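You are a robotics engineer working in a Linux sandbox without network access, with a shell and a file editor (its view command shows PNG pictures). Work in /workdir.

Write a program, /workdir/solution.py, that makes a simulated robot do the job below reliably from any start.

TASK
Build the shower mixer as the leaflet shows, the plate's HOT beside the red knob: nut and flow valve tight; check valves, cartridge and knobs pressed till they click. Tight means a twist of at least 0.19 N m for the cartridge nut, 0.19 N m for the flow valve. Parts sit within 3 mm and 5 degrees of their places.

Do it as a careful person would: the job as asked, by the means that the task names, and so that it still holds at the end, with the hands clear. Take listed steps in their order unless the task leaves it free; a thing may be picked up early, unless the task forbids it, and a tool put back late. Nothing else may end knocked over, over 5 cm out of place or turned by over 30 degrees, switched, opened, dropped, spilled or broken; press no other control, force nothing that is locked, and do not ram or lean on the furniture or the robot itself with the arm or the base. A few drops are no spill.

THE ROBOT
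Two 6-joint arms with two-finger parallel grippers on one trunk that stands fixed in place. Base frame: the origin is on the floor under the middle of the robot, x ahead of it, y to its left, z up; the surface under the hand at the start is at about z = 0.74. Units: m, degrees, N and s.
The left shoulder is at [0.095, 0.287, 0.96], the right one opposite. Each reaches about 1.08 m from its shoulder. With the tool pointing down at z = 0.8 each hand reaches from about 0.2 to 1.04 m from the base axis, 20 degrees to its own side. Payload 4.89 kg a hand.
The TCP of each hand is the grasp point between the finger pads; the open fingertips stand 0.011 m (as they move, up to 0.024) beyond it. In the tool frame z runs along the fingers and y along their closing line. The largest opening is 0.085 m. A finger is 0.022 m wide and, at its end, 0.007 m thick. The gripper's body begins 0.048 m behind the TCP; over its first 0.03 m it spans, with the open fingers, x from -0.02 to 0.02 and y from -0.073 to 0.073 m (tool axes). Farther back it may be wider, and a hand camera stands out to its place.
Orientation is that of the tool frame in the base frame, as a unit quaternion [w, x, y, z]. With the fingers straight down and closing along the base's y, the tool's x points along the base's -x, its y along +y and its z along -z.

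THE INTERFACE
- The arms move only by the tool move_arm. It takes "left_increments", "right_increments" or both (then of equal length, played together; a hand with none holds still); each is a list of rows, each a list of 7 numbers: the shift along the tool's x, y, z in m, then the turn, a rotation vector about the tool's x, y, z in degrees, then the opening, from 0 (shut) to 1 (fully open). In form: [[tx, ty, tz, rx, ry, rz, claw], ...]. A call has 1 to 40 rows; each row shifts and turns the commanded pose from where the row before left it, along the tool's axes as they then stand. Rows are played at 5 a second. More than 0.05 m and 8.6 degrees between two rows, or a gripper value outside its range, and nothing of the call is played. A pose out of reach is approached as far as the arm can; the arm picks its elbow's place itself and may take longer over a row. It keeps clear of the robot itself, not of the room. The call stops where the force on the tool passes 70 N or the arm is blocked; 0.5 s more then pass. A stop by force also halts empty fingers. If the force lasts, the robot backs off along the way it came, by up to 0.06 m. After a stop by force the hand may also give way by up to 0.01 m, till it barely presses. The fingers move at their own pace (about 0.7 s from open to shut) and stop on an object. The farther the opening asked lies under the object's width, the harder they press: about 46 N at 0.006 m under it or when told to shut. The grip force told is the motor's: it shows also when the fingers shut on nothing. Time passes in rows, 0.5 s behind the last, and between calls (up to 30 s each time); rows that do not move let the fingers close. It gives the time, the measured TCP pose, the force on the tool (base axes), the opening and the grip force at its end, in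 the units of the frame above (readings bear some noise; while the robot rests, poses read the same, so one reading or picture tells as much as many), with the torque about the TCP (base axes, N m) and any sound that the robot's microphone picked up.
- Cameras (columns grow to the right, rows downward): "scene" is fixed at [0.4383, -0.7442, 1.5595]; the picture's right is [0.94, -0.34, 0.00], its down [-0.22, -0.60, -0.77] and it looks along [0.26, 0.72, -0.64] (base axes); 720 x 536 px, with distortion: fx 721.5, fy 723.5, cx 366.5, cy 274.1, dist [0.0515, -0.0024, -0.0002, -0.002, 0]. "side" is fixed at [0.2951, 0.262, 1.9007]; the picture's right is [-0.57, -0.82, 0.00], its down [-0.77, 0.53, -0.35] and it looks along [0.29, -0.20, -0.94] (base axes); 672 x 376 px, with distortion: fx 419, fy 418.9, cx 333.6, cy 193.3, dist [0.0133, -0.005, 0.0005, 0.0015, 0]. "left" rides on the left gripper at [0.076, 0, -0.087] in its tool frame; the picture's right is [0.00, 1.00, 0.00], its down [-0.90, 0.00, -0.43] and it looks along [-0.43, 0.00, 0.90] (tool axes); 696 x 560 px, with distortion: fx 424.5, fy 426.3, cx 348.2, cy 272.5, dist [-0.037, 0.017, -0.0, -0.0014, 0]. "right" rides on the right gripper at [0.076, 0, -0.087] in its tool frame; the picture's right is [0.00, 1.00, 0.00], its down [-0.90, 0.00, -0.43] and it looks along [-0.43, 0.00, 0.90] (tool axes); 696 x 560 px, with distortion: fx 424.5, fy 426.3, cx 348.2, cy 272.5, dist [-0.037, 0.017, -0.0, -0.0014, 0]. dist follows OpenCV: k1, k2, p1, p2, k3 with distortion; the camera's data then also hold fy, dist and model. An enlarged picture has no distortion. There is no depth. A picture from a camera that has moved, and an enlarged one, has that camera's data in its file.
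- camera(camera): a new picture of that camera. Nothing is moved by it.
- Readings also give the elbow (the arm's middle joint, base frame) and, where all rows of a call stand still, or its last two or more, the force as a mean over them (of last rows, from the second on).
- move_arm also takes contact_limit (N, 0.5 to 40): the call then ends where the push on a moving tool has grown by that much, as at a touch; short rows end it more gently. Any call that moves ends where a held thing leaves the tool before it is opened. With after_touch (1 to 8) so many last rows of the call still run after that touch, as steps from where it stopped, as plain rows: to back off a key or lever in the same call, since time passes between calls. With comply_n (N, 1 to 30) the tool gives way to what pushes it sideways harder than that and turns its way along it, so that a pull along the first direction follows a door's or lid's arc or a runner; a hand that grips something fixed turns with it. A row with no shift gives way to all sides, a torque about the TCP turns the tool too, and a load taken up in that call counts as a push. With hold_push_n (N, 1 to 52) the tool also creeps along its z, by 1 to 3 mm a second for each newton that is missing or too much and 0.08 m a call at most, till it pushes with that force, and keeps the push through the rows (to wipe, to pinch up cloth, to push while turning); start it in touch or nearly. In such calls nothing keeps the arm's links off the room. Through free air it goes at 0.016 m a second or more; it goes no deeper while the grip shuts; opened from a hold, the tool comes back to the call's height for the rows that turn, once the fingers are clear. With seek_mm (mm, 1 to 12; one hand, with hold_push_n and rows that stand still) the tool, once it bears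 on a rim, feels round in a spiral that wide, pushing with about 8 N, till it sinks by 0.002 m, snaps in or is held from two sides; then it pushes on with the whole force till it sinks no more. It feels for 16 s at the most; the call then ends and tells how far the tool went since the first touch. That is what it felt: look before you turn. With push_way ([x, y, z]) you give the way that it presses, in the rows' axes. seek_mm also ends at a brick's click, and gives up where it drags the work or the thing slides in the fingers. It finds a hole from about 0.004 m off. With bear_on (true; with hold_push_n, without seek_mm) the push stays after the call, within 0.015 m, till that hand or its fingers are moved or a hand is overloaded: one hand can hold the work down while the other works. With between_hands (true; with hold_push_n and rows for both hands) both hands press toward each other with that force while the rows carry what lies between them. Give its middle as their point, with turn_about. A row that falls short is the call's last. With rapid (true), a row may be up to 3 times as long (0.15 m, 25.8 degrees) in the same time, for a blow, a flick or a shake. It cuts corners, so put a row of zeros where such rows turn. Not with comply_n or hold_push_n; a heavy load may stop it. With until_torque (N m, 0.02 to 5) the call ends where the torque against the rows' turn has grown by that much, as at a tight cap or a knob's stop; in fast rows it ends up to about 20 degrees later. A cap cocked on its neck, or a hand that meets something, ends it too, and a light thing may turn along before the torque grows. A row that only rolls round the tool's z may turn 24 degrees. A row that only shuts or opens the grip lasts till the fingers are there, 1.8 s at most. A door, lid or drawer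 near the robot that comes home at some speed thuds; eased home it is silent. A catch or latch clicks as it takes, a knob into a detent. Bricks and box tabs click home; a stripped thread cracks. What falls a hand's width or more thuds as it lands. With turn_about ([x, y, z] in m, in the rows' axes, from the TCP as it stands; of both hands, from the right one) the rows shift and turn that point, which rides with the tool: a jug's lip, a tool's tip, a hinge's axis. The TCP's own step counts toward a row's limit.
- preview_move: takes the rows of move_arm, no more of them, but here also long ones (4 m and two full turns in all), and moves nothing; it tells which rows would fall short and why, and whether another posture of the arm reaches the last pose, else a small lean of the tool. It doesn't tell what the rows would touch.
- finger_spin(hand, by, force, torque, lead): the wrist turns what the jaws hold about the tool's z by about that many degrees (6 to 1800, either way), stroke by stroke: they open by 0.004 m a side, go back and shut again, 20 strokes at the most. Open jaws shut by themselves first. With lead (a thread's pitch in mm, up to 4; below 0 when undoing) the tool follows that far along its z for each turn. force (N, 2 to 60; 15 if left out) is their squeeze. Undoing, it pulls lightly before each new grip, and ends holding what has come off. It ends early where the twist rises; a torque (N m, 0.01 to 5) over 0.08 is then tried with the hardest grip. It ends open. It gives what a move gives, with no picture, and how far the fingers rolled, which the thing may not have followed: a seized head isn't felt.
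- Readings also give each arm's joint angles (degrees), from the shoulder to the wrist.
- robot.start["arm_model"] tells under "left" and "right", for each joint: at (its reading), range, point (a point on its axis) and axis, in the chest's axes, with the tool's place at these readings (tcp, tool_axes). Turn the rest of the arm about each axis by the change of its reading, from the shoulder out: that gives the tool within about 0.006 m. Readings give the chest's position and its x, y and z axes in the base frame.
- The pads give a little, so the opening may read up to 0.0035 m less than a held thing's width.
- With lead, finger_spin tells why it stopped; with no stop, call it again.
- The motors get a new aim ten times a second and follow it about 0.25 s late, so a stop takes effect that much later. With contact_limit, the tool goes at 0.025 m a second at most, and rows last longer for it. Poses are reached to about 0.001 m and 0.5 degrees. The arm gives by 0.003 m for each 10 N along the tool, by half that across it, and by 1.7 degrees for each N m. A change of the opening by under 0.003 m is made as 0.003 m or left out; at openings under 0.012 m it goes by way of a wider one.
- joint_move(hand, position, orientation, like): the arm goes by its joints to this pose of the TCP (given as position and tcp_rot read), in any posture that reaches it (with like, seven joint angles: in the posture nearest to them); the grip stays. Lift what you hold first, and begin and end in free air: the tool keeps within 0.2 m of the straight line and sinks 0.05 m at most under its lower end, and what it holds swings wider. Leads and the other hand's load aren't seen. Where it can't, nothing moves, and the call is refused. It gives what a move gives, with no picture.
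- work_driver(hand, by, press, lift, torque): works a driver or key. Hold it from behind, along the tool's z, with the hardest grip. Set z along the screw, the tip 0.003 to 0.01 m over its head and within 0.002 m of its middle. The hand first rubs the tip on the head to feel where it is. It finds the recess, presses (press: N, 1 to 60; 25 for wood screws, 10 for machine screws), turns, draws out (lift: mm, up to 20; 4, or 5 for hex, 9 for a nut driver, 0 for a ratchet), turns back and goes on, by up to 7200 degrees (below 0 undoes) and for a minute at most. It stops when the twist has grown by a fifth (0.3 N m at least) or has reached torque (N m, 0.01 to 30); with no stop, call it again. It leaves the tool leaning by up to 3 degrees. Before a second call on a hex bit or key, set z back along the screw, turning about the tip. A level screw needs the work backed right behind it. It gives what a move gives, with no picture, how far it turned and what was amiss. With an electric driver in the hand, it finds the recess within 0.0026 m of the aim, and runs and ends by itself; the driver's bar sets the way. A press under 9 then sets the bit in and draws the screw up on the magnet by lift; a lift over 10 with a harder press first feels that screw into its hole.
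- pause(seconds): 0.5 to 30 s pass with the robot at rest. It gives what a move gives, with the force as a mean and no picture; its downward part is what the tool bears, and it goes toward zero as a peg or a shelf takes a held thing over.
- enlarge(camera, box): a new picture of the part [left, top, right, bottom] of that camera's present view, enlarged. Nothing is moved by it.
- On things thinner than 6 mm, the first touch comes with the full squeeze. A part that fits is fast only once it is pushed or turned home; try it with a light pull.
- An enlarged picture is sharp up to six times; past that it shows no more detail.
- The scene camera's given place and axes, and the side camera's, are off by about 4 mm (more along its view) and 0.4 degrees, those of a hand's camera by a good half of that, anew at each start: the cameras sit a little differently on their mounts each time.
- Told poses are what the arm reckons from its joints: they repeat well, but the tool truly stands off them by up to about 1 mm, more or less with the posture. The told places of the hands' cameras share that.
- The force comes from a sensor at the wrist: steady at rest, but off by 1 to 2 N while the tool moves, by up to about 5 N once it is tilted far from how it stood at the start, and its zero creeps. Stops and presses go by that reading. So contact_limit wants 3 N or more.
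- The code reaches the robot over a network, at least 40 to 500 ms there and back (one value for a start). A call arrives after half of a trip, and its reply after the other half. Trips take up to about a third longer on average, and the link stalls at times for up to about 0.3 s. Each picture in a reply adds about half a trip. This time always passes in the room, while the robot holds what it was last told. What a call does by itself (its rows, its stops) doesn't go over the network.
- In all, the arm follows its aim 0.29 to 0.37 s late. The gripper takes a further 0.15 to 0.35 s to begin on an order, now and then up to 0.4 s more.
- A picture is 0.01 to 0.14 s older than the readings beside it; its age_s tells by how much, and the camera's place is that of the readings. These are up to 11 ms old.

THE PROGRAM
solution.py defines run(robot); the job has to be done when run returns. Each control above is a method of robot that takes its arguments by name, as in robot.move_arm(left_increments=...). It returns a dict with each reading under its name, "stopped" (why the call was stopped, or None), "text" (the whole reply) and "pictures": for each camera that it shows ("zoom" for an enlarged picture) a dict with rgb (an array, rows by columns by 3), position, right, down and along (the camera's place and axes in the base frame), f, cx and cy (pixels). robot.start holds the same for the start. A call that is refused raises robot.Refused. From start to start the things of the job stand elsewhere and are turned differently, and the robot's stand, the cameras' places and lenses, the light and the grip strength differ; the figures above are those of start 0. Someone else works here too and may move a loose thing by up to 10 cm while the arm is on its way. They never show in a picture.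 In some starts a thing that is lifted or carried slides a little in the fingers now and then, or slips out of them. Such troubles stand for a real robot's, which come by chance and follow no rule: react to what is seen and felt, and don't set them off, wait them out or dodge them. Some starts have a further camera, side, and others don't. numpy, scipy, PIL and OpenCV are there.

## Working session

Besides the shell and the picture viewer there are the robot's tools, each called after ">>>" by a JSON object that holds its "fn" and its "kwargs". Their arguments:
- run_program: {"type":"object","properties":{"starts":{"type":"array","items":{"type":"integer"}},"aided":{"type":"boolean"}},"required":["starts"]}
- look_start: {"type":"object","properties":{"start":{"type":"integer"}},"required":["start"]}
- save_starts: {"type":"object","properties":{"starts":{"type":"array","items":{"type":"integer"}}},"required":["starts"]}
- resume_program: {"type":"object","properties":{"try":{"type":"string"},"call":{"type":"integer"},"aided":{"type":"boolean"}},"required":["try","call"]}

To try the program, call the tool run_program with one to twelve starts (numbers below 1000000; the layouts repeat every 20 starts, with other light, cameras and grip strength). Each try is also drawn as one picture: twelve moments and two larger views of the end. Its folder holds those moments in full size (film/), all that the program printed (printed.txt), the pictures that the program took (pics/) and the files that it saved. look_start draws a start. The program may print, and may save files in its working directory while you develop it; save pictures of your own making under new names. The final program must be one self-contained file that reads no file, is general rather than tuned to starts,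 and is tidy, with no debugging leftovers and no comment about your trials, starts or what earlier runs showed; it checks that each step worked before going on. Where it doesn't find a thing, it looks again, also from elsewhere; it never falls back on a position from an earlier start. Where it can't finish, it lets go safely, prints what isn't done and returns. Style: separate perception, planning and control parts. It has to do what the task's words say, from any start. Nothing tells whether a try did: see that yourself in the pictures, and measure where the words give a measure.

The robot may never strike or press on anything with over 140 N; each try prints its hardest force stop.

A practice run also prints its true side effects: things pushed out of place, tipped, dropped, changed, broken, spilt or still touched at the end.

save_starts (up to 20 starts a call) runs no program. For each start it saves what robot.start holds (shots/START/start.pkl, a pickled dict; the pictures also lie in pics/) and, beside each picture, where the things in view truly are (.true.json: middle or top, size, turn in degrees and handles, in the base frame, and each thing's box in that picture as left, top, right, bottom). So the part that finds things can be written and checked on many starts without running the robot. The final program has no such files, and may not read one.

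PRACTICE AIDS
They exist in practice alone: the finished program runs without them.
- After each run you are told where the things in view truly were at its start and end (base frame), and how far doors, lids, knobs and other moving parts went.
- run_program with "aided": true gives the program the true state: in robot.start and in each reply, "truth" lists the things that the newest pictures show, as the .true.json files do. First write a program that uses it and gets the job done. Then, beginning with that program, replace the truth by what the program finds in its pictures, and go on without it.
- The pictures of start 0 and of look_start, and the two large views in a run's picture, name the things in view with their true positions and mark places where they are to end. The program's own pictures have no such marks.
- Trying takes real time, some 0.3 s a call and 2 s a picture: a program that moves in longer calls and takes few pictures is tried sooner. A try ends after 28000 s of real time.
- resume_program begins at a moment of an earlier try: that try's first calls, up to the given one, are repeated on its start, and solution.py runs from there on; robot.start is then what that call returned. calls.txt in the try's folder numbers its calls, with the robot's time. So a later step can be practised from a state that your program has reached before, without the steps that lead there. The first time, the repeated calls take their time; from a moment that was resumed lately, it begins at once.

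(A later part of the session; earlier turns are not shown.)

```bash
cd /workdir && sed -n 900,1300p solution.py
```

```text
    counters = collections.defaultdict(itertools.count)
    return np.array([next(counters[row.tobytes()]) for row in rows + 0.0])


def middle_gap(shape, a, b):
    return np.linalg.norm(a.apply(shape.middle) - b.apply(shape.middle))


def alike(shape, a, b):
    return middle_gap(shape, a, b) < 0.4 * shape.radius and angle_between(a.axis, b.axis) < 25


def by_place(shape, poses):
    """The poses in groups that each lie at one place, in their order."""
    groups = []
    for pose in poses:
        group = next((group for group in groups if middle_gap(shape, group[0], pose) < shape.radius), None)
        if group is None:
            groups.append([pose])
        else:
            group.append(pose)
    return groups


# ======================================================================================
# Perception: the scene
# ======================================================================================

FOUND_SCORE, FITTED_QUALITY = 0.42, 0.4
WOOD_TINT = (0.14, -0.26)


def learn_table_tint(camera, views):
    pixels = np.vstack([view.smooth[:int(0.55 * view.size[1]):4, ::4].reshape(-1, 3) for view in views])
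    camera.table_tint = np.median(tints(pixels, WOOD_TINT), 0)


def first(poses):
    return poses[0] if poses else None


def likeliest(scored, least=FOUND_SCORE):
    """The poses that score enough, the best first; parts seldom stand on their heads."""
    scored = [(score - 0.12 * (pose.tilt > 170), pose) for score, pose in scored if score > least]
    return [pose for _, pose in sorted(scored, key=lambda entry: -entry[0])]


def shortlist(shape, scored):
    """The few likeliest poses at each of the few likeliest places."""
    return [pose for group in by_place(shape, likeliest(scored))[:3] for pose in group[:5]]


def rests_on_table(part, pose):
    lowest = pose.apply(part.shape.hull)[:, 2].min()
    return abs(lowest - TABLE) < 0.2 * MM and min(abs(pose.tilt - tilt) for tilt in part.rests) < 0.2


def loose_freedoms(part, pose):
    """How the pose of a loose part may differ from a rough one."""
    freedoms, degrees = shifts(2.5 * MM, EX, EY), np.degrees(1.5 * MM / part.shape.radius)
    if 20 < pose.tilt < 160 or part.symmetry == 360:
        freedoms += turns(degrees, EZ)
    if part.symmetry == 60:
        freedoms += turns(4 if pose.tilt > 20 and rests_on_table(part, pose) else 15, pose.axis)
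    if not rests_on_table(part, pose):
        freedoms += shifts(2 * MM, EZ) + turns(max(degrees, 2), EX, EY)
    return freedoms


def end_for_end(part, pose):
    """The pose in which the part fills about the same room, the other way round."""
    if part.symmetry == 360:
        axis = pose.axis
    elif rests_on_table(part, pose) and (20 < pose.tilt < 160 or 180 not in part.rests):
        axis = EZ
    else:
        axis = pose.R[:, 0]
    return pose.turned(turn(axis, 180), pose.apply(part.shape.middle))


class Relief:
    """The heights of the things on the table, on a grid. Whatever is clear of them stays so on its way up."""

    CELL, CORNER, SIZE = 2 * MM, np.array([0.1, -1.1]), np.array([650, 1100])

    def __init__(self, things):
        self.tops = np.zeros(self.SIZE, np.float32)
        for shape, pose in things:
            points = pose.apply(shape.surface)
            np.maximum.at(self.tops, self.cells(points), points[:, 2])
        self.grown = {}

    def cells(self, points):
        return tuple(np.clip(((points[..., k] - self.CORNER[k]) / self.CELL).astype(int), 0, self.SIZE[k] - 1)
                     for k in (0, 1))

    def lift(self, points, margin, floor=0.0):
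        """How far each set of points has to rise to clear the things by the margin, and the table by the floor."""
        if margin not in self.grown:
            size = 2 * int(round(abs(margin) / self.CELL)) + 1
            kernel = cv2.getStructuringElement(cv2.MORPH_ELLIPSE if size < 30 else cv2.MORPH_RECT, (size, size))
            self.grown[margin] = (cv2.dilate if margin > 0 else cv2.erode)(self.tops, kernel) + margin
        return (np.maximum(self.grown[margin][self.cells(points)], TABLE + floor) - points[..., 2]).max(-1)

    def bears(self, shape, middles, rotations):
        """The least and the greatest height at which the things can bear a shape's middle, for each of its poses."""
        return [middles[:, 2] + self.lift(carried(points - shape.middle, middles, rotations), margin)
                for points, margin in ((thinned(shape.hull, 60), -2 * MM), (thinned(shape.surface, 200), 2 * MM))]

    def room(self, points):
        """Level distance from each point to the nearest thing."""
        return self.CELL * cv2.distanceTransform((self.tops == 0).astype(np.uint8), cv2.DIST_L2, 5)[self.cells(points)]


class Scene:
    """Where the table, the mixer's body, the leaflet and the parts are."""

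    def __init__(self):
        self.parts = parts_in_order()
        self.outline = self.body = self.leaflet = None

    def inset(self, points):
        """How far inside the table's edge the points lie."""
        return -(points[..., :2] @ self.outline[:, :2].T + self.outline[:, 2]).max(-1)

    def over_body(self, points, margin=0.0):
        return (np.abs(self.body.local(points)[..., :2]) < BODY.hull[:, :2].max(0) + margin).all(-1)

    def seat(self, part):
        return self.body @ Pose(np.array(part.seat) * MM)

    def entered(self, part):
        """Whether the part has found its way into its seat, fast or not."""
        offset = self.seat(part).local(part.pose.p)
        angle = part.pose.gap(self.seat(part))[1] if part.symmetry == 360 else part.pose.tilt
        return np.linalg.norm(offset[:2]) < 3 * MM and abs(offset[2]) < part.engaged * MM and angle < 5

    def assembly(self):
        return [(BODY, self.body)] + [(part.shape, self.seat(part)) for part in self.parts if part.fitted]

    def loose(self):
        return [part for part in self.parts if not part.fitted]

    def solids(self, but=None):
        """The shape and pose of the body and of each part whose place is known."""
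        return self.assembly() + [(part.shape, part.pose) for part in self.loose()
                                  if part.pose is not None and part is not but]

    def paperwork(self):
        if self.leaflet is None:
            return []
        return [(LEAFLET, self.leaflet), (LEAFLET_STAND, Pose(self.leaflet.p, turn(EZ, self.leaflet.yaw)))]

    def things(self, but=None):
        return self.solids(but) + self.paperwork()

    def find_fixtures(self, evidence):
        """Finds the table's outline, the body and the leaflet; tells whether the body was found."""
        grid = np.stack(np.meshgrid(np.arange(0.15, 1.4, 0.005), np.arange(-1.1, 1.1, 0.005), [TABLE]), -1)[:, :, 0]
        wood = np.max([one.colour_at(grid, WOOD) for one in evidence], 0) > 0.6
        patches, count = ndimage.label(ndimage.binary_opening(wood, iterations=3))
        if count == 0:
            return False
        self.outline = ConvexHull(grid[patches == 1 + np.bincount(patches.ravel())[1:].argmax()][:, :2]).equations
        bodies = search(evidence, BODY, 0, lambda middles, _: self.inset(middles) > 0)
        if not bodies or bodies[0][0] < FOUND_SCORE:
            return False
        self.body = bodies[0][1]
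        self.find_leaflet(evidence)
        return True

    def find_leaflet(self, evidence):
        evidence = [one.without(self.assembly()) for one in evidence]
        leaflets = search(evidence, LEAFLET, LEAFLET_LEAN,
                          lambda middles, rotations: (self.inset(middles) > 0.08) & (rotations[:, 1, 1] > 0.75))
        if leaflets and leaflets[0][0] > FOUND_SCORE:
            slid = [leaflets[0][1] @ Pose(along * EY) for along in np.arange(-0.2, 0.2, 2 * MM)]
            self.leaflet = slid[match(evidence, LEAFLET, *stacked(slid)).argmax()]

    def candidates(self, evidence, part, near=None, within=np.inf):
        """Poses in which the part may rest on the table, the likeliest first."""
        def allowed(middles, _):
            fine = self.inset(middles) > 0
            return fine if near is None else fine & (np.linalg.norm((middles - near)[:, :2], axis=1) < within)

        evidence = [one.without(self.things(but=part)) for one in evidence]
        found = [entry for tilt in part.rests for entry in search(evidence, part.shape, tilt, allowed)]
        return shortlist(part.shape, found)

    def perches(self, evidence, part, near, within):
        """Poses in which the part may lie on other things or lean against them, the likeliest first."""
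        twins = [pose.apply(shape.middle) for shape, pose in self.solids(but=part) if shape is part.shape]

        def allowed(middles, rotations):
            apart = [np.linalg.norm(middles - twin, axis=1) > part.shape.radius for twin in twins]
            right_way_up = (rotations[:, 2, 2] > 0.3) | (len(part.rests) > 1)
            return np.all([np.linalg.norm((middles - near)[:, :2], axis=1) < within, right_way_up, *apart], 0)

        relief = Relief(self.things(but=part))
        evidence = [one.without(self.paperwork()) for one in evidence]
        tilts = range(0, 181 if len(part.rests) > 1 else 61, 30 if len(part.rests) > 1 else 12)
        found = [entry for tilt in tilts for entry in search(evidence, part.shape, tilt, allowed, relief)]
        poses = shortlist(part.shape, found)
        if np.linalg.norm((self.seat(part).p - near)[:2]) < within:
            poses.append(self.on_its_way_in(evidence, part))
        return poses

    def on_its_way_in(self, evidence, part):
        """The likeliest of the poses in which the part has fallen straight into its seat."""
        poses = [self.seat(part).raised(height * MM) for height in range(part.engaged)]
        middles, rotations = stacked([pose @ Pose(part.shape.middle) for pose in poses])
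        return poses[match(evidence, part.shape, middles, rotations, standing_out=False).argmax()]

    def find_parts(self, evidence):
        """Places all loose parts that the views show, the large ones first, since they can hide look-alikes."""
        for part in self.loose():
            part.pose = None
        for part in sorted(self.loose(), key=lambda part: (part.shape.colour == STEEL, -part.shape.radius)):
            part.place(first(self.candidates(evidence, part)))

    def review(self, evidence, but):
        """Brings the loose parts that lie in full view up to date; those that are gone lose their pose."""
        for part in self.loose():
            if part is but or part.pose is None:
                continue
            evidence.without(self.things(but=part))
            if evidence.free[evidence.cells(part.pose.apply(part.shape.hull))].mean() < 0.95:
                continue
            pose, quality = fit_shape(evidence.view, part.shape, part.pose, loose_freedoms(part, part.pose))
            if quality < FITTED_QUALITY:
                pose = first(self.candidates([evidence], part, part.last_seen, 0.15))
            part.place(pose)

    def identify(self, view, part, poses):
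        """The best fit among rough poses of a part at one place and their reversals, if the close view bears it out."""
        others, evidence, fits = self.solids(but=part), Evidence(view), []
        least_share = (0.18 if part.shape.colour == STEEL else 0.37) * (1 - 0.7 * view.camera.glare)
        for rough in poses:
            for doubt, trial in ((0.0, rough), (0.02, end_for_end(part, rough))):
                pose, quality = fit_shape(view, part.shape, trial, loose_freedoms(part, trial), others)
                if evidence.colour_share(part.shape, pose, others) > least_share:
                    fits.append((quality - doubt - (0.0 if rests_on_table(part, rough) else 0.08), pose))
        return first(likeliest(fits, FITTED_QUALITY))

    def body_shift(self, view, others=()):
        """The small motion that lays what is built so far onto a close view of it."""
        built = Group([(shape, self.body.inverse() @ pose) for shape, pose in self.assembly()])
        freedoms = shifts(MM, EX, EY) + shifts(0.7 * MM, EZ) + turns(0.3, EZ)
        pose, quality = fit_shape(view, built, self.body, freedoms, others)
        return pose @ self.body.inverse() if quality > 0.3 and pose.gap(self.body)[0] < 3 * MM else Pose()

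    def seated(self, view, part):
        """Whether a close view shows the part on its seat."""
        seat = self.body_shift(view, [(part.shape, self.seat(part))]) @ self.seat(part)
        freedoms = shifts(2.5 * MM, EZ) + shifts(0.3 * MM, EX, EY) + turns(1, EX, EY)
        if part.symmetry == 60:
            freedoms += turns(20, EZ)
        pose, quality = fit_shape(view, part.shape, seat, freedoms, self.assembly())
        return quality > 0.3 and pose.gap(seat)[0] < 2.5 * MM and pose.tilt < 4


def fit_in_hand(view, part, tool, held):
    """The part's pose in the tool frame by a close view, from the supposed one; None if it is not there."""
    pose = tool @ held
    across, closing, along = tool.R.T
    for size in (1, 3):
        freedoms = (shifts(size * 1.5 * MM, across, along) + shifts(0.7 * MM, closing) + turns(size * 3, closing)
                    + turns(size * 1.5, np.cross(closing, pose.axis)))
        if part.symmetry:
            freedoms += turns(size * (5 if part.symmetry == 60 else 1.5), pose.axis)
        fitted, quality = fit_shape(view, part.shape, pose, freedoms)
        if quality > FITTED_QUALITY:
            return tool.inverse() @ fitted
    return None


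def blue_toward_origin(view, body):
    """Whether the body's sockets show their colours the way round that the pose has them."""
    evidence = Evidence(view)
    near, far = (body.apply(circle(x, 0, 9.6, 50, 1.0)[0] * MM) for x in (-SOCKET_X, SOCKET_X))
    return ((evidence.colour_at(near, BLUE) + evidence.colour_at(far, RED)).sum()
            >= (evidence.colour_at(near, RED) + evidence.colour_at(far, BLUE)).sum())


# ======================================================================================
# Planning
# ======================================================================================

LOOK_HEIGHT, LINK_RADIUS = 0.075, 0.065


class Kinematics:
    """One arm's joints, from the robot's arm model."""

    def __init__(self, model, chest):
        limits = np.array(model["range"], float)
        live = limits[:, 1] > limits[:, 0]
        self.limits, self.at = limits[live], np.array(model["at"], float)[live]
        self.points = chest.apply(np.array(model["point"])[live])
        self.axes = unit(np.array(model["axis"])[live]) @ chest.R.T
        self.home = chest @ Pose(model["tcp"], orthonormal(np.array(model["tool_axes"], float).T))
        self.base = self.points[0]

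    def forward(self, joints):
        R, shift, points, axes = np.tile(np.eye(3), (len(joints), 1, 1)), np.zeros((len(joints), 3)), [], []
        for point, axis, angle in zip(self.points, self.axes, (joints - self.at).T):
            points.append(R @ point + shift)
            axes.append(R @ axis)
            R = R @ turn(axis, angle)
            shift = points[-1] - R @ point
        return R @ self.home.p + shift, R @ self.home.R, np.stack(points, 1), np.stack(axes, 1)

    def solve(self, positions, rotations):
        """For each pose: the joint angles, whether they are safely usable, and points along the forearm and wrist."""
        wrists = positions + rotations @ WRIST_AT
        joints = np.tile(self.at, (len(positions), 1))
        joints[:, 0] += self.axes[0, 2] * wrapped(bearing(wrists - self.base) - bearing(self.home.p - self.base))
        for _ in range(16):
            tcp, R, points, axes = self.forward(joints)
            wrist = tcp + R @ WRIST_AT
            error = np.hstack([wrists - wrist, 0.2 * (rotations[..., 2] - R[..., 2])])
            J = np.dstack([np.cross(axes, wrist[:, None] - points), 0.2 * np.cross(axes, R[:, None, :, 2])])[:, :5]
            step = np.linalg.solve(J @ J.transpose(0, 2, 1) + 1e-5 * np.eye(5), J @ error[..., None])[..., 0]
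            joints[:, :5] += np.degrees(step) / np.maximum(1, np.abs(step).max(1, keepdims=True) / 0.35)
        roll = bearing(np.einsum("nji,nj->ni", R, rotations[..., 0])) * np.sign(self.axes[5] @ self.home.axis)
        joints[:, 5] = wrapped(joints[:, 5] + roll)
        usable = (np.abs(error).max(1) < MM) & ((joints > self.limits[:, 0] + 12)
                                                & (joints < self.limits[:, 1] - 12)).all(1)
        for point in (positions, wrists):
            own_side = point[:, 1] * np.sign(self.base[1])
            usable &= (point[:, 0] > 0.26) & (own_side > -np.minimum(0.32, point[:, 0] - 0.26))
            usable &= np.linalg.norm((point - self.base)[:, :2], axis=1) > 0.3
        chain = [points[:, 2], points[:, 3], points[:, 4], wrist]
        links = [a + share * (b - a) for a, b in zip(chain, chain[1:]) for share in (0.25, 0.5, 0.75, 1)]
        camera = positions + rotations @ CAMERA_AT
        usable &= np.linalg.norm(np.stack(links[:4], 1) - camera[:, None], axis=2).min(1) > 0.11
        return joints, usable, np.stack(links, 1)

    def strain(self, joints):
        """Grows as the elbow straightens and the wrist nears the ends of its travel."""
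        return ramp(joints[:, 2], 70, 10) ** 2 * 2 + ramp(np.abs(joints[:, 5]), 20, 160) ** 2 * 1.5


@functools.lru_cache(None)
def design_grasps(shape, grip, lean, tilts):
    """Ways to hold a part with the tool leaning by an angle from its axis, each a cost and the tool's pose.

    The poses are given in the frame of the grip's axis and close along its y. The hand stays off a table that
    the part rests on at any of the tilts.
    """
    axes, tip = tool_axes(0, lean), fingertip(grip.width * MM)
    flat = axes[:, [0, 2]]
    surface = shape.surface - [0, grip.y * MM, 0]
    downs = [-turn(EY, tilt)[2] for tilt in tilts]
    line = np.outer(np.arange(grip.low, grip.high + 0.1) * MM, EZ) @ flat
    beside = np.abs(surface[:, 1]) / MM - grip.width / 2
    wider = np.unique(np.round(surface[(beside > 0.6) & (beside < 22)] @ flat / MM), axis=0) * MM
    steps = np.arange(-0.02, 0.02, 0.5 * MM)
    tips = line.mean(0) + [0, 0.008] + np.stack(np.meshgrid(steps, steps), -1).reshape(-1, 2)
    inside = np.minimum(PAD_HALF_WIDTH - np.abs(line[:, 0] - tips[:, :1]),
                        PAD_LENGTH / 2 - np.abs(line[:, 1] - tips[:, 1:] + PAD_LENGTH / 2))
    hold = ramp(inside, 0, 5 * MM).sum(1)
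    spare = np.min([(surface @ down).max() - tips @ (down @ flat) - PAD_HALF_WIDTH * abs(down @ axes[:, 0])
                    for down in downs], 0)
    off_middle = np.abs(tips - [0, 0.009] - shape.middle @ flat).sum(1) / MM
    merit = np.minimum(hold, 14) + 0.5 * np.minimum(spare / MM, 3) - 0.06 * off_middle
    valid = (spare > 0.8 * MM) & (hold > 2) & (tips[:, 1] - tip + PALM_AT + 4 * MM < (surface @ axes[:, 2]).min())
    chosen, grasps = [], []
    for k in np.flatnonzero(valid)[np.argsort(-merit[valid])]:
        if chosen and (merit[k] < merit[chosen[0]] - 6 or np.abs(tips[chosen] - tips[k]).max(1).min() < 6 * MM):
            continue
        if ((np.abs(wider[:, 0] - tips[k, 0]) < PAD_HALF_WIDTH + MM) & (wider[:, 1] < tips[k, 1] + MM)).any():
            continue
        chosen.append(k)
        for flip in (0, 180):
            pose = Pose(flat @ (tips[k] - [0, tip]), axes @ turn(EZ, flip))
            palm = pose.apply(np.vstack([box_surface(low, high, 1.0) for low, high in PALM_BOXES]))
            if all((palm @ down).max() + 6 * MM < (surface @ down).max() for down in downs):
                cost = 2 * ramp(hold[k], 12, 2) + 1.5 * ramp(off_middle[k], 12, 36)
                grasps.append((cost + 0.1 * (merit[chosen[0]] - merit[k]), pose))
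        if len(chosen) == 4:
            break
    return grasps


@dataclass
class Plan:
    """One handling of a part: the hand takes it at grasp and brings it to goal, a pose of the part.

    A plan that does not fit the part puts it back on the table with the rotation stance, turned about the vertical.
    """
    cost: float
    side: str
    grasp: Pose
    grip: Grip
    opening: float
    goal: Pose = None
    stance: np.ndarray = None

    @property
    def fits(self):
```

```bash
cd /workdir && sed -n 1300,1720p solution.py
```

```text
    def fits(self):
        return self.stance is None


@dataclass
class Load:
    """A part in a hand: its pose in the tool frame and the opening of the fingers on it."""
    part: Part
    pose: Pose
    width: float

    def tool_for(self, goal):
        """The tool's pose that brings the part to a goal."""
        return goal @ self.pose.inverse()


class Planner:
    """Chooses grasps, places and routes that the arms can reach and that keep clear of the scene."""

    CLEARANCE_COSTS = ((10 * MM, 0.3), (6 * MM, 0.6), (3.5 * MM, 1.5), (1.2 * MM, 10), (0.4 * MM, np.inf))
    PINCHES = ((0, 1 * MM, 0), (0, 5 * MM, 0), (0, 9 * MM, 0), (20, 6 * MM, 0), (40, 7 * MM, 0),
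               (0, 1 * MM, 0.6), (0, 5 * MM, 0.6), (0, 9 * MM, 0.6), (0, 2 * MM, 0.8), (0, 7 * MM, 0.8))

    def __init__(self, scene, arms):
        self.scene, self.arms = scene, arms

    def assess(self, side, poses, opening, obstacles):
        """The cost of each tool pose, entered from above; infinite where it is out of reach or blocked."""
        positions, rotations = stacked(poses)
        arm = self.arms[side]
        joints, usable, links = arm.solve(positions, rotations)
        usable &= arm.solve(positions + 0.05 * EZ, rotations)[1]
        usable &= obstacles.lift(links, LINK_RADIUS) < 0
        cost = np.where(usable, arm.strain(joints), np.inf)
        points = carried(hand_points(round(opening, 3), 4 * MM), positions[usable], rotations[usable])
        for margin, price in self.CLEARANCE_COSTS:
            cost[usable] += np.where(obstacles.lift(points, margin) > 0, price, 0)
        return cost

    def rank(self, plans, obstacles):
        """The plans whose grasps can be made, with the cost of those added, the cheapest first."""
        def key(plan):
            return plan.side, plan.opening

        for (side, opening), group in itertools.groupby(sorted(plans, key=key), key):
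            group = list(group)
            for plan, cost in zip(group, self.assess(side, [plan.grasp for plan in group], opening, obstacles)):
                plan.cost += cost
        return sorted((plan for plan in plans if plan.cost < np.inf), key=lambda plan: plan.cost)

    def variants(self, cost, grasp, grip, **more):
        """A grasp by either arm, with the fingers opened generously or sparingly."""
        return [Plan(cost + price, side, grasp, grip, min(grip.width * MM + extra, WIDEST), **more)
                for side in self.arms for extra, price in ((14 * MM, 0.0), (7 * MM, 0.7))]

    def fittings(self, part, pose, obstacles):
        """Plans that take the upright part from above and bring it to its seat."""
        if pose.tilt > 12:
            return []
        seat, plans = self.scene.seat(part), []
        for grip in (grip for grip in part.grips if grip.tips is not None):
            at = np.array([0, grip.y, grip.tips]) * MM + fingertip(grip.width * MM) * EZ
            holds = [Pose(at, tool_axes(spin)) for spin in grip.spins]
            ends = {side: self.assess(side, [seat @ hold for hold in holds], (grip.width + 12) * MM, obstacles)
                    for side in self.arms}
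            for k, hold in enumerate(holds):
                for plan in self.variants(0.0, pose @ hold, grip):
                    end = k if part.symmetry == 360 else ends[plan.side].argmin()
                    plan.cost, plan.goal = plan.cost + ends[plan.side][end], seat @ holds[end] @ hold.inverse()
                    plans.append(plan)
        return self.rank([plan for plan in plans if plan.cost < np.inf], obstacles)

    def turnovers(self, part, pose, tilt, obstacles):
        """Plans, as yet without a goal, whose grasps let the part be put down at the tilt."""
        lying, plans = 28 < pose.tilt < 152, []
        now = 5 * round(pose.tilt / 5) if lying else 180 * round(pose.tilt / 180)
        level = turn(EZ, bearing(pose.axis)) @ turn(EY, pose.tilt)
        for grip, tool_tilt in itertools.product(part.grips, (0, -20, 20, -40, -50)):
            lean = now + tool_tilt
            if abs(lean - tilt) > 50:
                continue
            frames = [level] if lying else [pose.R @ turn(EZ, spin) for spin in grip.spins[::2]]
            for (cost, hold), frame in itertools.product(design_grasps(part.shape, grip, lean, (now, tilt)), frames):
                plans += self.variants(cost + (abs(tool_tilt) + abs(lean - tilt)) / 100,
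                                       Pose(pose.apply([0, grip.y * MM, 0]), frame) @ hold, grip,
                                       stance=turn(EY, tilt) @ frame.T @ pose.R)
        return self.rank(plans, obstacles)

    def pinches(self, part, pose, tilt, obstacles):
        """Plans, as yet without a goal, that pinch the part in any direction, to fetch it from an awkward place.

        Each kind of pinch has the tool's lean, the pads' offset and the share of the part's height left under them.
        """
        if abs(pose.tilt - tilt) > 25:
            return []
        middle, plans = pose.apply(part.shape.middle), []
        hull = pose.apply(part.shape.hull) - middle
        stance = turn(EY, tilt - pose.tilt) @ turn(EZ, -bearing(pose.axis)) @ pose.R
        for spin, sign, (lean, aside, share) in itertools.product(range(0, 360, 15), (-1, 1), self.PINCHES):
            axes = tool_axes(bearing(pose.axis) + spin, sign * lean)
            across = hull @ axes[:, 1]
            width = round(np.ptp(across), 3)
            under = max(2.3 * MM, share * np.ptp(hull[:, 2]))
            spare = -hull[:, 2].min() - under - (PAD_HALF_WIDTH - aside) * abs(axes[2, 0])
            hold = Pose([-sign * aside, across.min() + width / 2, min(-spare / axes[2, 2], 0.012) - fingertip(width)])
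            if width < WIDEST - 6 * MM and (share == 0 or spin % 90 == 0 or tilt % 180 == 0):
                cost = 2.5 + 100 * aside + lean / 40 + 3 * (spin % 90 > 0) + share * (3 if spin % 180 else 6)
                plans += self.variants(cost, Pose(middle, axes) @ hold,
                                       Grip(width / MM, 0, 2 * part.shape.middle[2] / MM), stance=stance)
        return self.rank(plans, obstacles)

    def free_spots(self, part, side, start, obstacles):
        """Places on the table with room for a part that a hand holds at the point start, the handiest first."""
        xs, ys = np.meshgrid(np.arange(0.35, 1.0, 0.03), np.arange(-0.7, 0.7, 0.03))
        spots = np.c_[xs.ravel(), ys.ravel(), np.full(xs.size, TABLE)]
        room, inset = obstacles.room(spots) - part.shape.radius, self.scene.inset(spots) - part.shape.radius
        seat = self.scene.seat(part).p

        def distance(point):
            return np.linalg.norm((spots - point)[:, :2], axis=1)

        nearest = min(self.arms, key=lambda name: np.linalg.norm(self.arms[name].base - seat))
        cost = distance(start) + 0.7 * distance(seat) + 0.3 * ramp(room, 0.11, 0.04) + 0.4 * ramp(inset, 0.16, 0.05)
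        for name in {side, nearest}:
            cost += 0.6 * ramp(np.abs(distance(self.arms[name].base) - 0.6), 0.12, 0.3)
        cost[(room < 0.02) | (inset < 0.04)] = np.inf
        for _ in range(16):
            if cost.min() < np.inf:
                spot = spots[cost.argmin()]
                cost[distance(spot) < 0.05] = np.inf
                yield spot

    def place_for(self, load, plan, obstacles):
        """Where to put down a part that is held as planned, such that its next handling goes well."""
        part = load.part
        for spot in self.free_spots(part, plan.side, plan.grasp.p, obstacles):
            goals = [Pose(spot, turn(EZ, yaw) @ plan.stance) @ Pose(-part.shape.middle) for yaw in range(0, 360, 20)]
            goals = [goal.raised(TABLE - goal.apply(part.shape.hull)[:, 2].min()) for goal in goals]
            tools = [load.tool_for(goal) for goal in goals]
            costs = self.assess(plan.side, tools, plan.opening, obstacles)
            costs += [abs(wrapped(tool.yaw - plan.grasp.yaw)) / 400 for tool in tools]
            for k in np.argsort(costs)[:9]:
                if costs[k] < 2.5 and self.can_go_on(part, goals[k], obstacles):
                    return goals[k]
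        return None

    def can_go_on(self, part, pose, obstacles):
        """Whether a part at this pose can be fitted, or turned toward upright, without trouble."""
        if pose.tilt < 12:
            return any(plan.cost < 6 for plan in self.fittings(part, pose, obstacles))
        return any(plan.cost < 4 for plan in self.turnovers(part, pose, 90 * (pose.tilt > 152), obstacles))

    def options(self, part, obstacles):
        """All plans for the part; those that leave more to be done cost more."""
        plans = self.fittings(part, part.pose, obstacles)
        for tilt, design in itertools.product(part.rests, (self.turnovers, self.pinches)):
            for plan in design(part, part.pose, tilt, obstacles):
                plan.cost += 6 + 4 * round(tilt / 90) + 8 * (tilt > part.pose.tilt + 60)
                plans.append(plan)
        return plans

    def plan(self, part, hands, bias):
        """The next handling of a part, given the pose of each hand; bias adds a cost to each plan."""
        obstacles, failures = Relief(self.scene.things(but=part)), collections.Counter()
        for plan in sorted(self.options(part, obstacles), key=lambda plan: plan.cost + bias(plan)):
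            load = Load(part, plan.grasp.inverse() @ part.pose, plan.grip.width * MM)
            approach = (plan.side, round(plan.grasp.yaw / 20), round(plan.grasp.tilt / 20))
            kind = (plan.side, plan.fits, plan.fits or round(plan.stance[2, 2]), *np.round(load.pose.axis, 1))
            if failures[approach] or failures[kind] > (4 if plan.fits else 0):
                continue
            if not self.route(plan.side, hands[plan.side], plan.grasp.raised(LOOK_HEIGHT)):
                failures[approach] += 1
                continue
            if not plan.fits:
                plan.goal = self.place_for(load, plan, obstacles)
            if plan.goal is not None and self.route(plan.side, plan.grasp, load.tool_for(plan.goal), load):
                return plan
            failures[kind] += 1
        return None

    def route(self, side, start, goal, load=None):
        """Poses that lead the tool over the things from above start to above goal.

        A held part is kept low, with room for its far ends to sag, and away from the table's edge and the body.
        """
        obstacles = Relief(self.scene.things(but=load and load.part))
        points, margin, floor = hand_points(WIDEST, 12 * MM), 0.016, 0.08
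        if load:
            shape = load.part.shape
            cargo = load.pose.apply(np.vstack([thinned(shape.surface, 500), thinned(shape.hull, 100)]))
            cargo[:, 2] += 0.25 * np.maximum(np.linalg.norm(cargo[:, :2], axis=1) - 0.04, 0)
            points, margin, floor = np.vstack([hand_points(round(load.width, 3), 12 * MM), cargo]), 0.01, 0.012
        way = (goal.p - start.p) * [1, 1, 0]
        aside = np.cross(EZ, unit(way) if np.linalg.norm(way) > 0.01 else EY)
        vias = [start.p + way / 2] + [start.p + share * way + sign * offset * aside for share in (0.2, 0.55, 0.9)
                                      for offset in (0.05, 0.1, 0.16, 0.24) for sign in (-1, 1)]
        vias += [vias[0] - back * heading(bearing(vias[0] - self.arms[side].base)) for back in (0.1, 0.2)]
        swing = wrapped(goal.yaw - start.yaw)
        for sweep, tilting in itertools.product((swing, swing - 360 * np.sign(swing)), (1.0, 0.25)):
            options = []
            for via in vias:
                positions, rotations = self._sweep(start, via, goal, sweep, tilting)
                if load:
                    positions[:, 2] = TABLE
                needed = positions[:, 2] + obstacles.lift(carried(points, positions, rotations), margin, floor)
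                positions[:, 2] = self._drape(np.maximum(positions[:, 2], needed))
                steps = np.linalg.norm(np.diff(np.vstack([start.p, positions, goal.p]), axis=0), axis=1)
                cost = steps.sum()
                if load:
                    risk = 15 * (carried(cargo, positions, rotations)[..., 2].min(1) - TABLE)
                    risk += 10 * ramp(self.scene.inset(positions), 0.08, 0.0) + 5 * self.scene.over_body(positions)
                    cost += (risk[1:] * steps[1:-1]).sum()
                options.append((cost, positions, rotations))
            for _, positions, rotations in sorted(options, key=lambda option: option[0]):
                links = self.arms[side].solve(positions, rotations)[2]
                needed = positions[:, 2] + obstacles.lift(links, LINK_RADIUS)
                positions[:, 2] = np.maximum(positions[:, 2], self._drape(needed))
                joints, usable, _ = self.arms[side].solve(positions, rotations)
                if usable[4:].all() and np.abs(np.diff(joints, axis=0)).max() < 40:
                    return [Pose(p, R) for p, R in zip(positions, rotations)]
        return None

    @staticmethod
    def _sweep(start, via, goal, sweep, tilting):
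        """Poses along two straight legs that turn evenly about the vertical by sweep.

        The tool sheds its first tilt, and takes on its last one, within the share tilting of the way.
        """
        corners = np.array([start.p, via, goal.p])
        along = np.r_[0, np.cumsum(np.linalg.norm(np.diff(corners[:, :2], axis=0), axis=1) + 1e-6)]
        first, last = (rotvec(turn(EZ, -pose.yaw) @ pose.R @ TOOL_DOWN) for pose in (start, goal))
        tilt = np.degrees(np.linalg.norm(last - first) if tilting == 1 else np.linalg.norm([first, last]) / tilting)
        shares = np.linspace(0, 1, int(max(along[-1] / 0.015, abs(sweep) / 6, tilt / 5)) + 2)
        positions = np.c_[np.interp(shares * along[-1], along, corners[:, 0]),
                          np.interp(shares * along[-1], along, corners[:, 1]),
                          np.interp(shares, (0, 1), corners[::2, 2])]
        tilts = np.outer(ramp(shares, tilting, 0), first) + np.outer(ramp(shares, 1 - tilting, 1), last)
        return positions, turn(EZ, start.yaw + shares * sweep) @ Rotation.from_rotvec(tilts).as_matrix() @ TOOL_DOWN

    @staticmethod
    def _drape(heights):
        """The lowest gently sloping profile that stays above the heights and their neighbours."""
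        apart = np.abs(np.subtract.outer(np.arange(len(heights)), np.arange(len(heights))))
        return (heights - 0.02 * np.maximum(apart - 1, 0)).max(1)

    def viewpoints(self, side, target, distance):
        """Tool poses from which the arm can look at the target, the easiest first."""
        facing = bearing(target - self.arms[side].base)
        poses = [looking_at(target, distance + more, facing + yaw, pitch)
                 for more, pitch, yaw in itertools.product((0, 0.07), (20, 0, 40, 55), (0, -40, 40, -80, 80))]
        costs = self.assess(side, poses, WIDEST, Relief(self.scene.things())) + 0.01 * np.arange(len(poses))
        return [poses[k] for k in np.argsort(costs) if costs[k] < 2.0]


# ======================================================================================
# Control: one arm
# ======================================================================================

FAST, CARRYING, SLOW, CREEPING = (0.04, 8.0), (0.018, 6.5), (0.004, 3.0), (0.002, 3.0)
LOWERING = 0.009
TOUCH = 4.0


class Setback(Exception):
    """A step went wrong in a way that a new attempt may put right."""


class Failure(Exception):
    """The job cannot be finished."""


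class Arm:
    """One arm with its gripper and camera. Both arms share the dict of the latest readings."""

    def __init__(self, robot, side, readings):
        self.robot, self.side, self.readings = robot, side, readings
        self.camera = Camera()
        self.lens = View(robot.start["pictures"][side], self.camera)
        self.mount = self.pose.inverse() @ self.lens.told
        self.opening = self.width
        self.aim = self.pose
        self.load = None
        self.clicked = False

    @property
    def pose(self):
        w, x, y, z = self.readings[self.side + "_tcp_rot"]
        return Pose(self.readings[self.side + "_position"] + self.camera.offset,
                    Rotation.from_quat([x, y, z, w]).as_matrix())

    @property
    def width(self):
        return self.readings[self.side + "_width"]

    @property
    def force(self):
        return np.array(self.readings[self.side + "_wrist_force"], float)

    def call(self, control, **arguments):
        try:
            reply = getattr(self.robot, control)(**arguments)
        except self.robot.Refused as refusal:
            raise Setback(f"{control} was refused: {refusal}") from refusal
        self.readings.update({key: value for key, value in reply.items() if key.startswith(("left_", "right_"))})
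        heard = " ".join(line for line in reply["text"].splitlines() if line.startswith("heard"))
        self.clicked = (self.clicked or "snap" in heard or "click" in heard) and "pop" not in heard
        return reply

    def play(self, steps, **options):
        """Plays up to 40 steps, each a shift and a turn in the tool's axes; tells why they stopped, if they did."""
        claw = float(np.clip(self.opening / WIDEST, 0, 1))
        rows = [[*map(float, step), claw] for step in steps]
        stopped = self.call("move_arm", **{self.side + "_increments": rows}, **options)["stopped"]
        if self.load and (self.width < 0.7 * self.load.width or "left the tool" in (stopped or "")):
            self.load = replace(self.load, width=self.width) if self.width > 4 * MM else None
            raise Setback("it slid in the fingers" if self.load else "it slipped out of the fingers")
        return stopped

    def wait(self, rows=1, **options):
        return self.play(np.zeros((rows, 6)), **options)

    def follow(self, poses, pace, **options):
        """Moves through the poses in steps no longer than the pace (m, degrees); tells why it stopped, if it did.

        The arm comes to rest with some scatter about its aim, so only a share of a small miss is made up for.
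        """
        poses, shortfalls, force = list(poses), 0, self.force
        while poses:
            at, steps, miss = self.pose, [], self.pose.p - self.aim.p
            if np.linalg.norm(miss) < 1.5 * MM:
                at = at.shifted(-0.65 * miss)
            while poses and len(steps) < 39:
                sinking = (at.p[2] - poses[0].p[2]) / LOWERING if self.load else 0
                count = int(np.ceil(max(1, sinking, *np.divide(at.gap(poses[0]), pace))))
                step = np.r_[at.local(poses[0].p), rotvec(at.R.T @ poses[0].R)] / count
                steps.append(np.r_[step[:3], np.degrees(step[3:])])
                at = poses.pop(0) if count == 1 else at @ Pose().twisted(step, np.zeros(3))
            stopped = self.play(steps + [np.zeros(6)], **options)
            self.aim = self.pose if stopped else at
            if stopped:
                return stopped
            if at.gap(self.pose)[0] > 0.005 or at.gap(self.pose)[1] > 3:
                poses, shortfalls = [at] + poses, shortfalls + 1
                if np.linalg.norm(self.force) > np.linalg.norm(force) + 2 * TOUCH:
                    return "the hand met something"
                if shortfalls > 2:
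                    return "the arm fell short"
        return None

    def move(self, poses, pace=FAST):
        stopped = self.follow(poses, pace)
        if stopped:
            raise Setback(stopped)

    def feel(self, goal, pace=SLOW):
        """Moves to the goal till something is touched; gives the distance that is left."""
        before = self.force
        for _ in range(2):
            stopped = self.follow([goal], pace, contact_limit=TOUCH)
            if not stopped or np.linalg.norm(self.force - before) > 0.6 * TOUCH:
                break
        return self.pose.gap(goal)[0]

    def rise(self, height):
        self.move([self.pose.raised(height)], CARRYING)

    def open(self, opening):
        self.load = None
        if abs(opening - self.opening) > MM:
            self.opening = opening
            self.wait()

    def grasp(self, narrowest, widest):
        self.open(0.0)
        self.wait(2)
        if not 0.8 * narrowest - MM < self.width < widest + 4 * MM:
            raise Setback(f"the fingers closed to {self.width / MM:.0f} mm instead of {widest / MM:.0f} mm")

    def push(self, forces):
        """Pushes along the tool with rising forces till something clicks, then eases off; tells whether it did."""
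        for force in forces:
            if not self.clicked:
                self.wait(6, hold_push_n=force)
        self.wait(4, hold_push_n=2)
        return self.clicked

    def spin(self, degrees, lead, torque):
        """Turns a threaded part stroke by stroke; tells whether the twist rose to the torque."""
        reply = self.call("finger_spin", hand=self.side, by=degrees, force=20, torque=torque,
                          lead=float(np.copysign(lead, degrees)))
        self.opening = self.width
        return "twist" in (reply["stopped"] or "")

    def look(self, target=None, size=None):
        """A new picture: the whole view, or the part of it that spans size around the target."""
        reply = None
        if target is not None:
            camera = self.pose @ self.mount @ self.camera.correction
            half = max(58.0, 0.62 * size * self.lens.focal[0] / max(camera.local(target)[2], 0.03))
            if half < 0.45 * self.lens.size[0]:
                half = half * self.lens.size / self.lens.size[0]
                centre = np.clip(self.lens.project(target, camera), half, self.lens.size - half)
                box = [int(edge) for edge in np.r_[centre - half, centre + half]]
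                reply = self.call("enlarge", camera=self.side, box=box)["pictures"]["zoom"]
        picture = reply or self.call("camera", camera=self.side)["pictures"][self.side]
        width = self.width + (MM if self.load else 0)
        boxes = [(self.pose, low, high) for low, high in np.vstack([finger_boxes(width), PALM_BOXES[:1]])]
        return View(picture, self.camera, boxes)


# ======================================================================================
# Control: the job
# ======================================================================================

SIDES = {"left": 1, "right": -1}
TIGHT = 0.3
PRESS_FORCES = (12, 22, 32, 42, 52)
HANDLINGS = 16


class Job:
```

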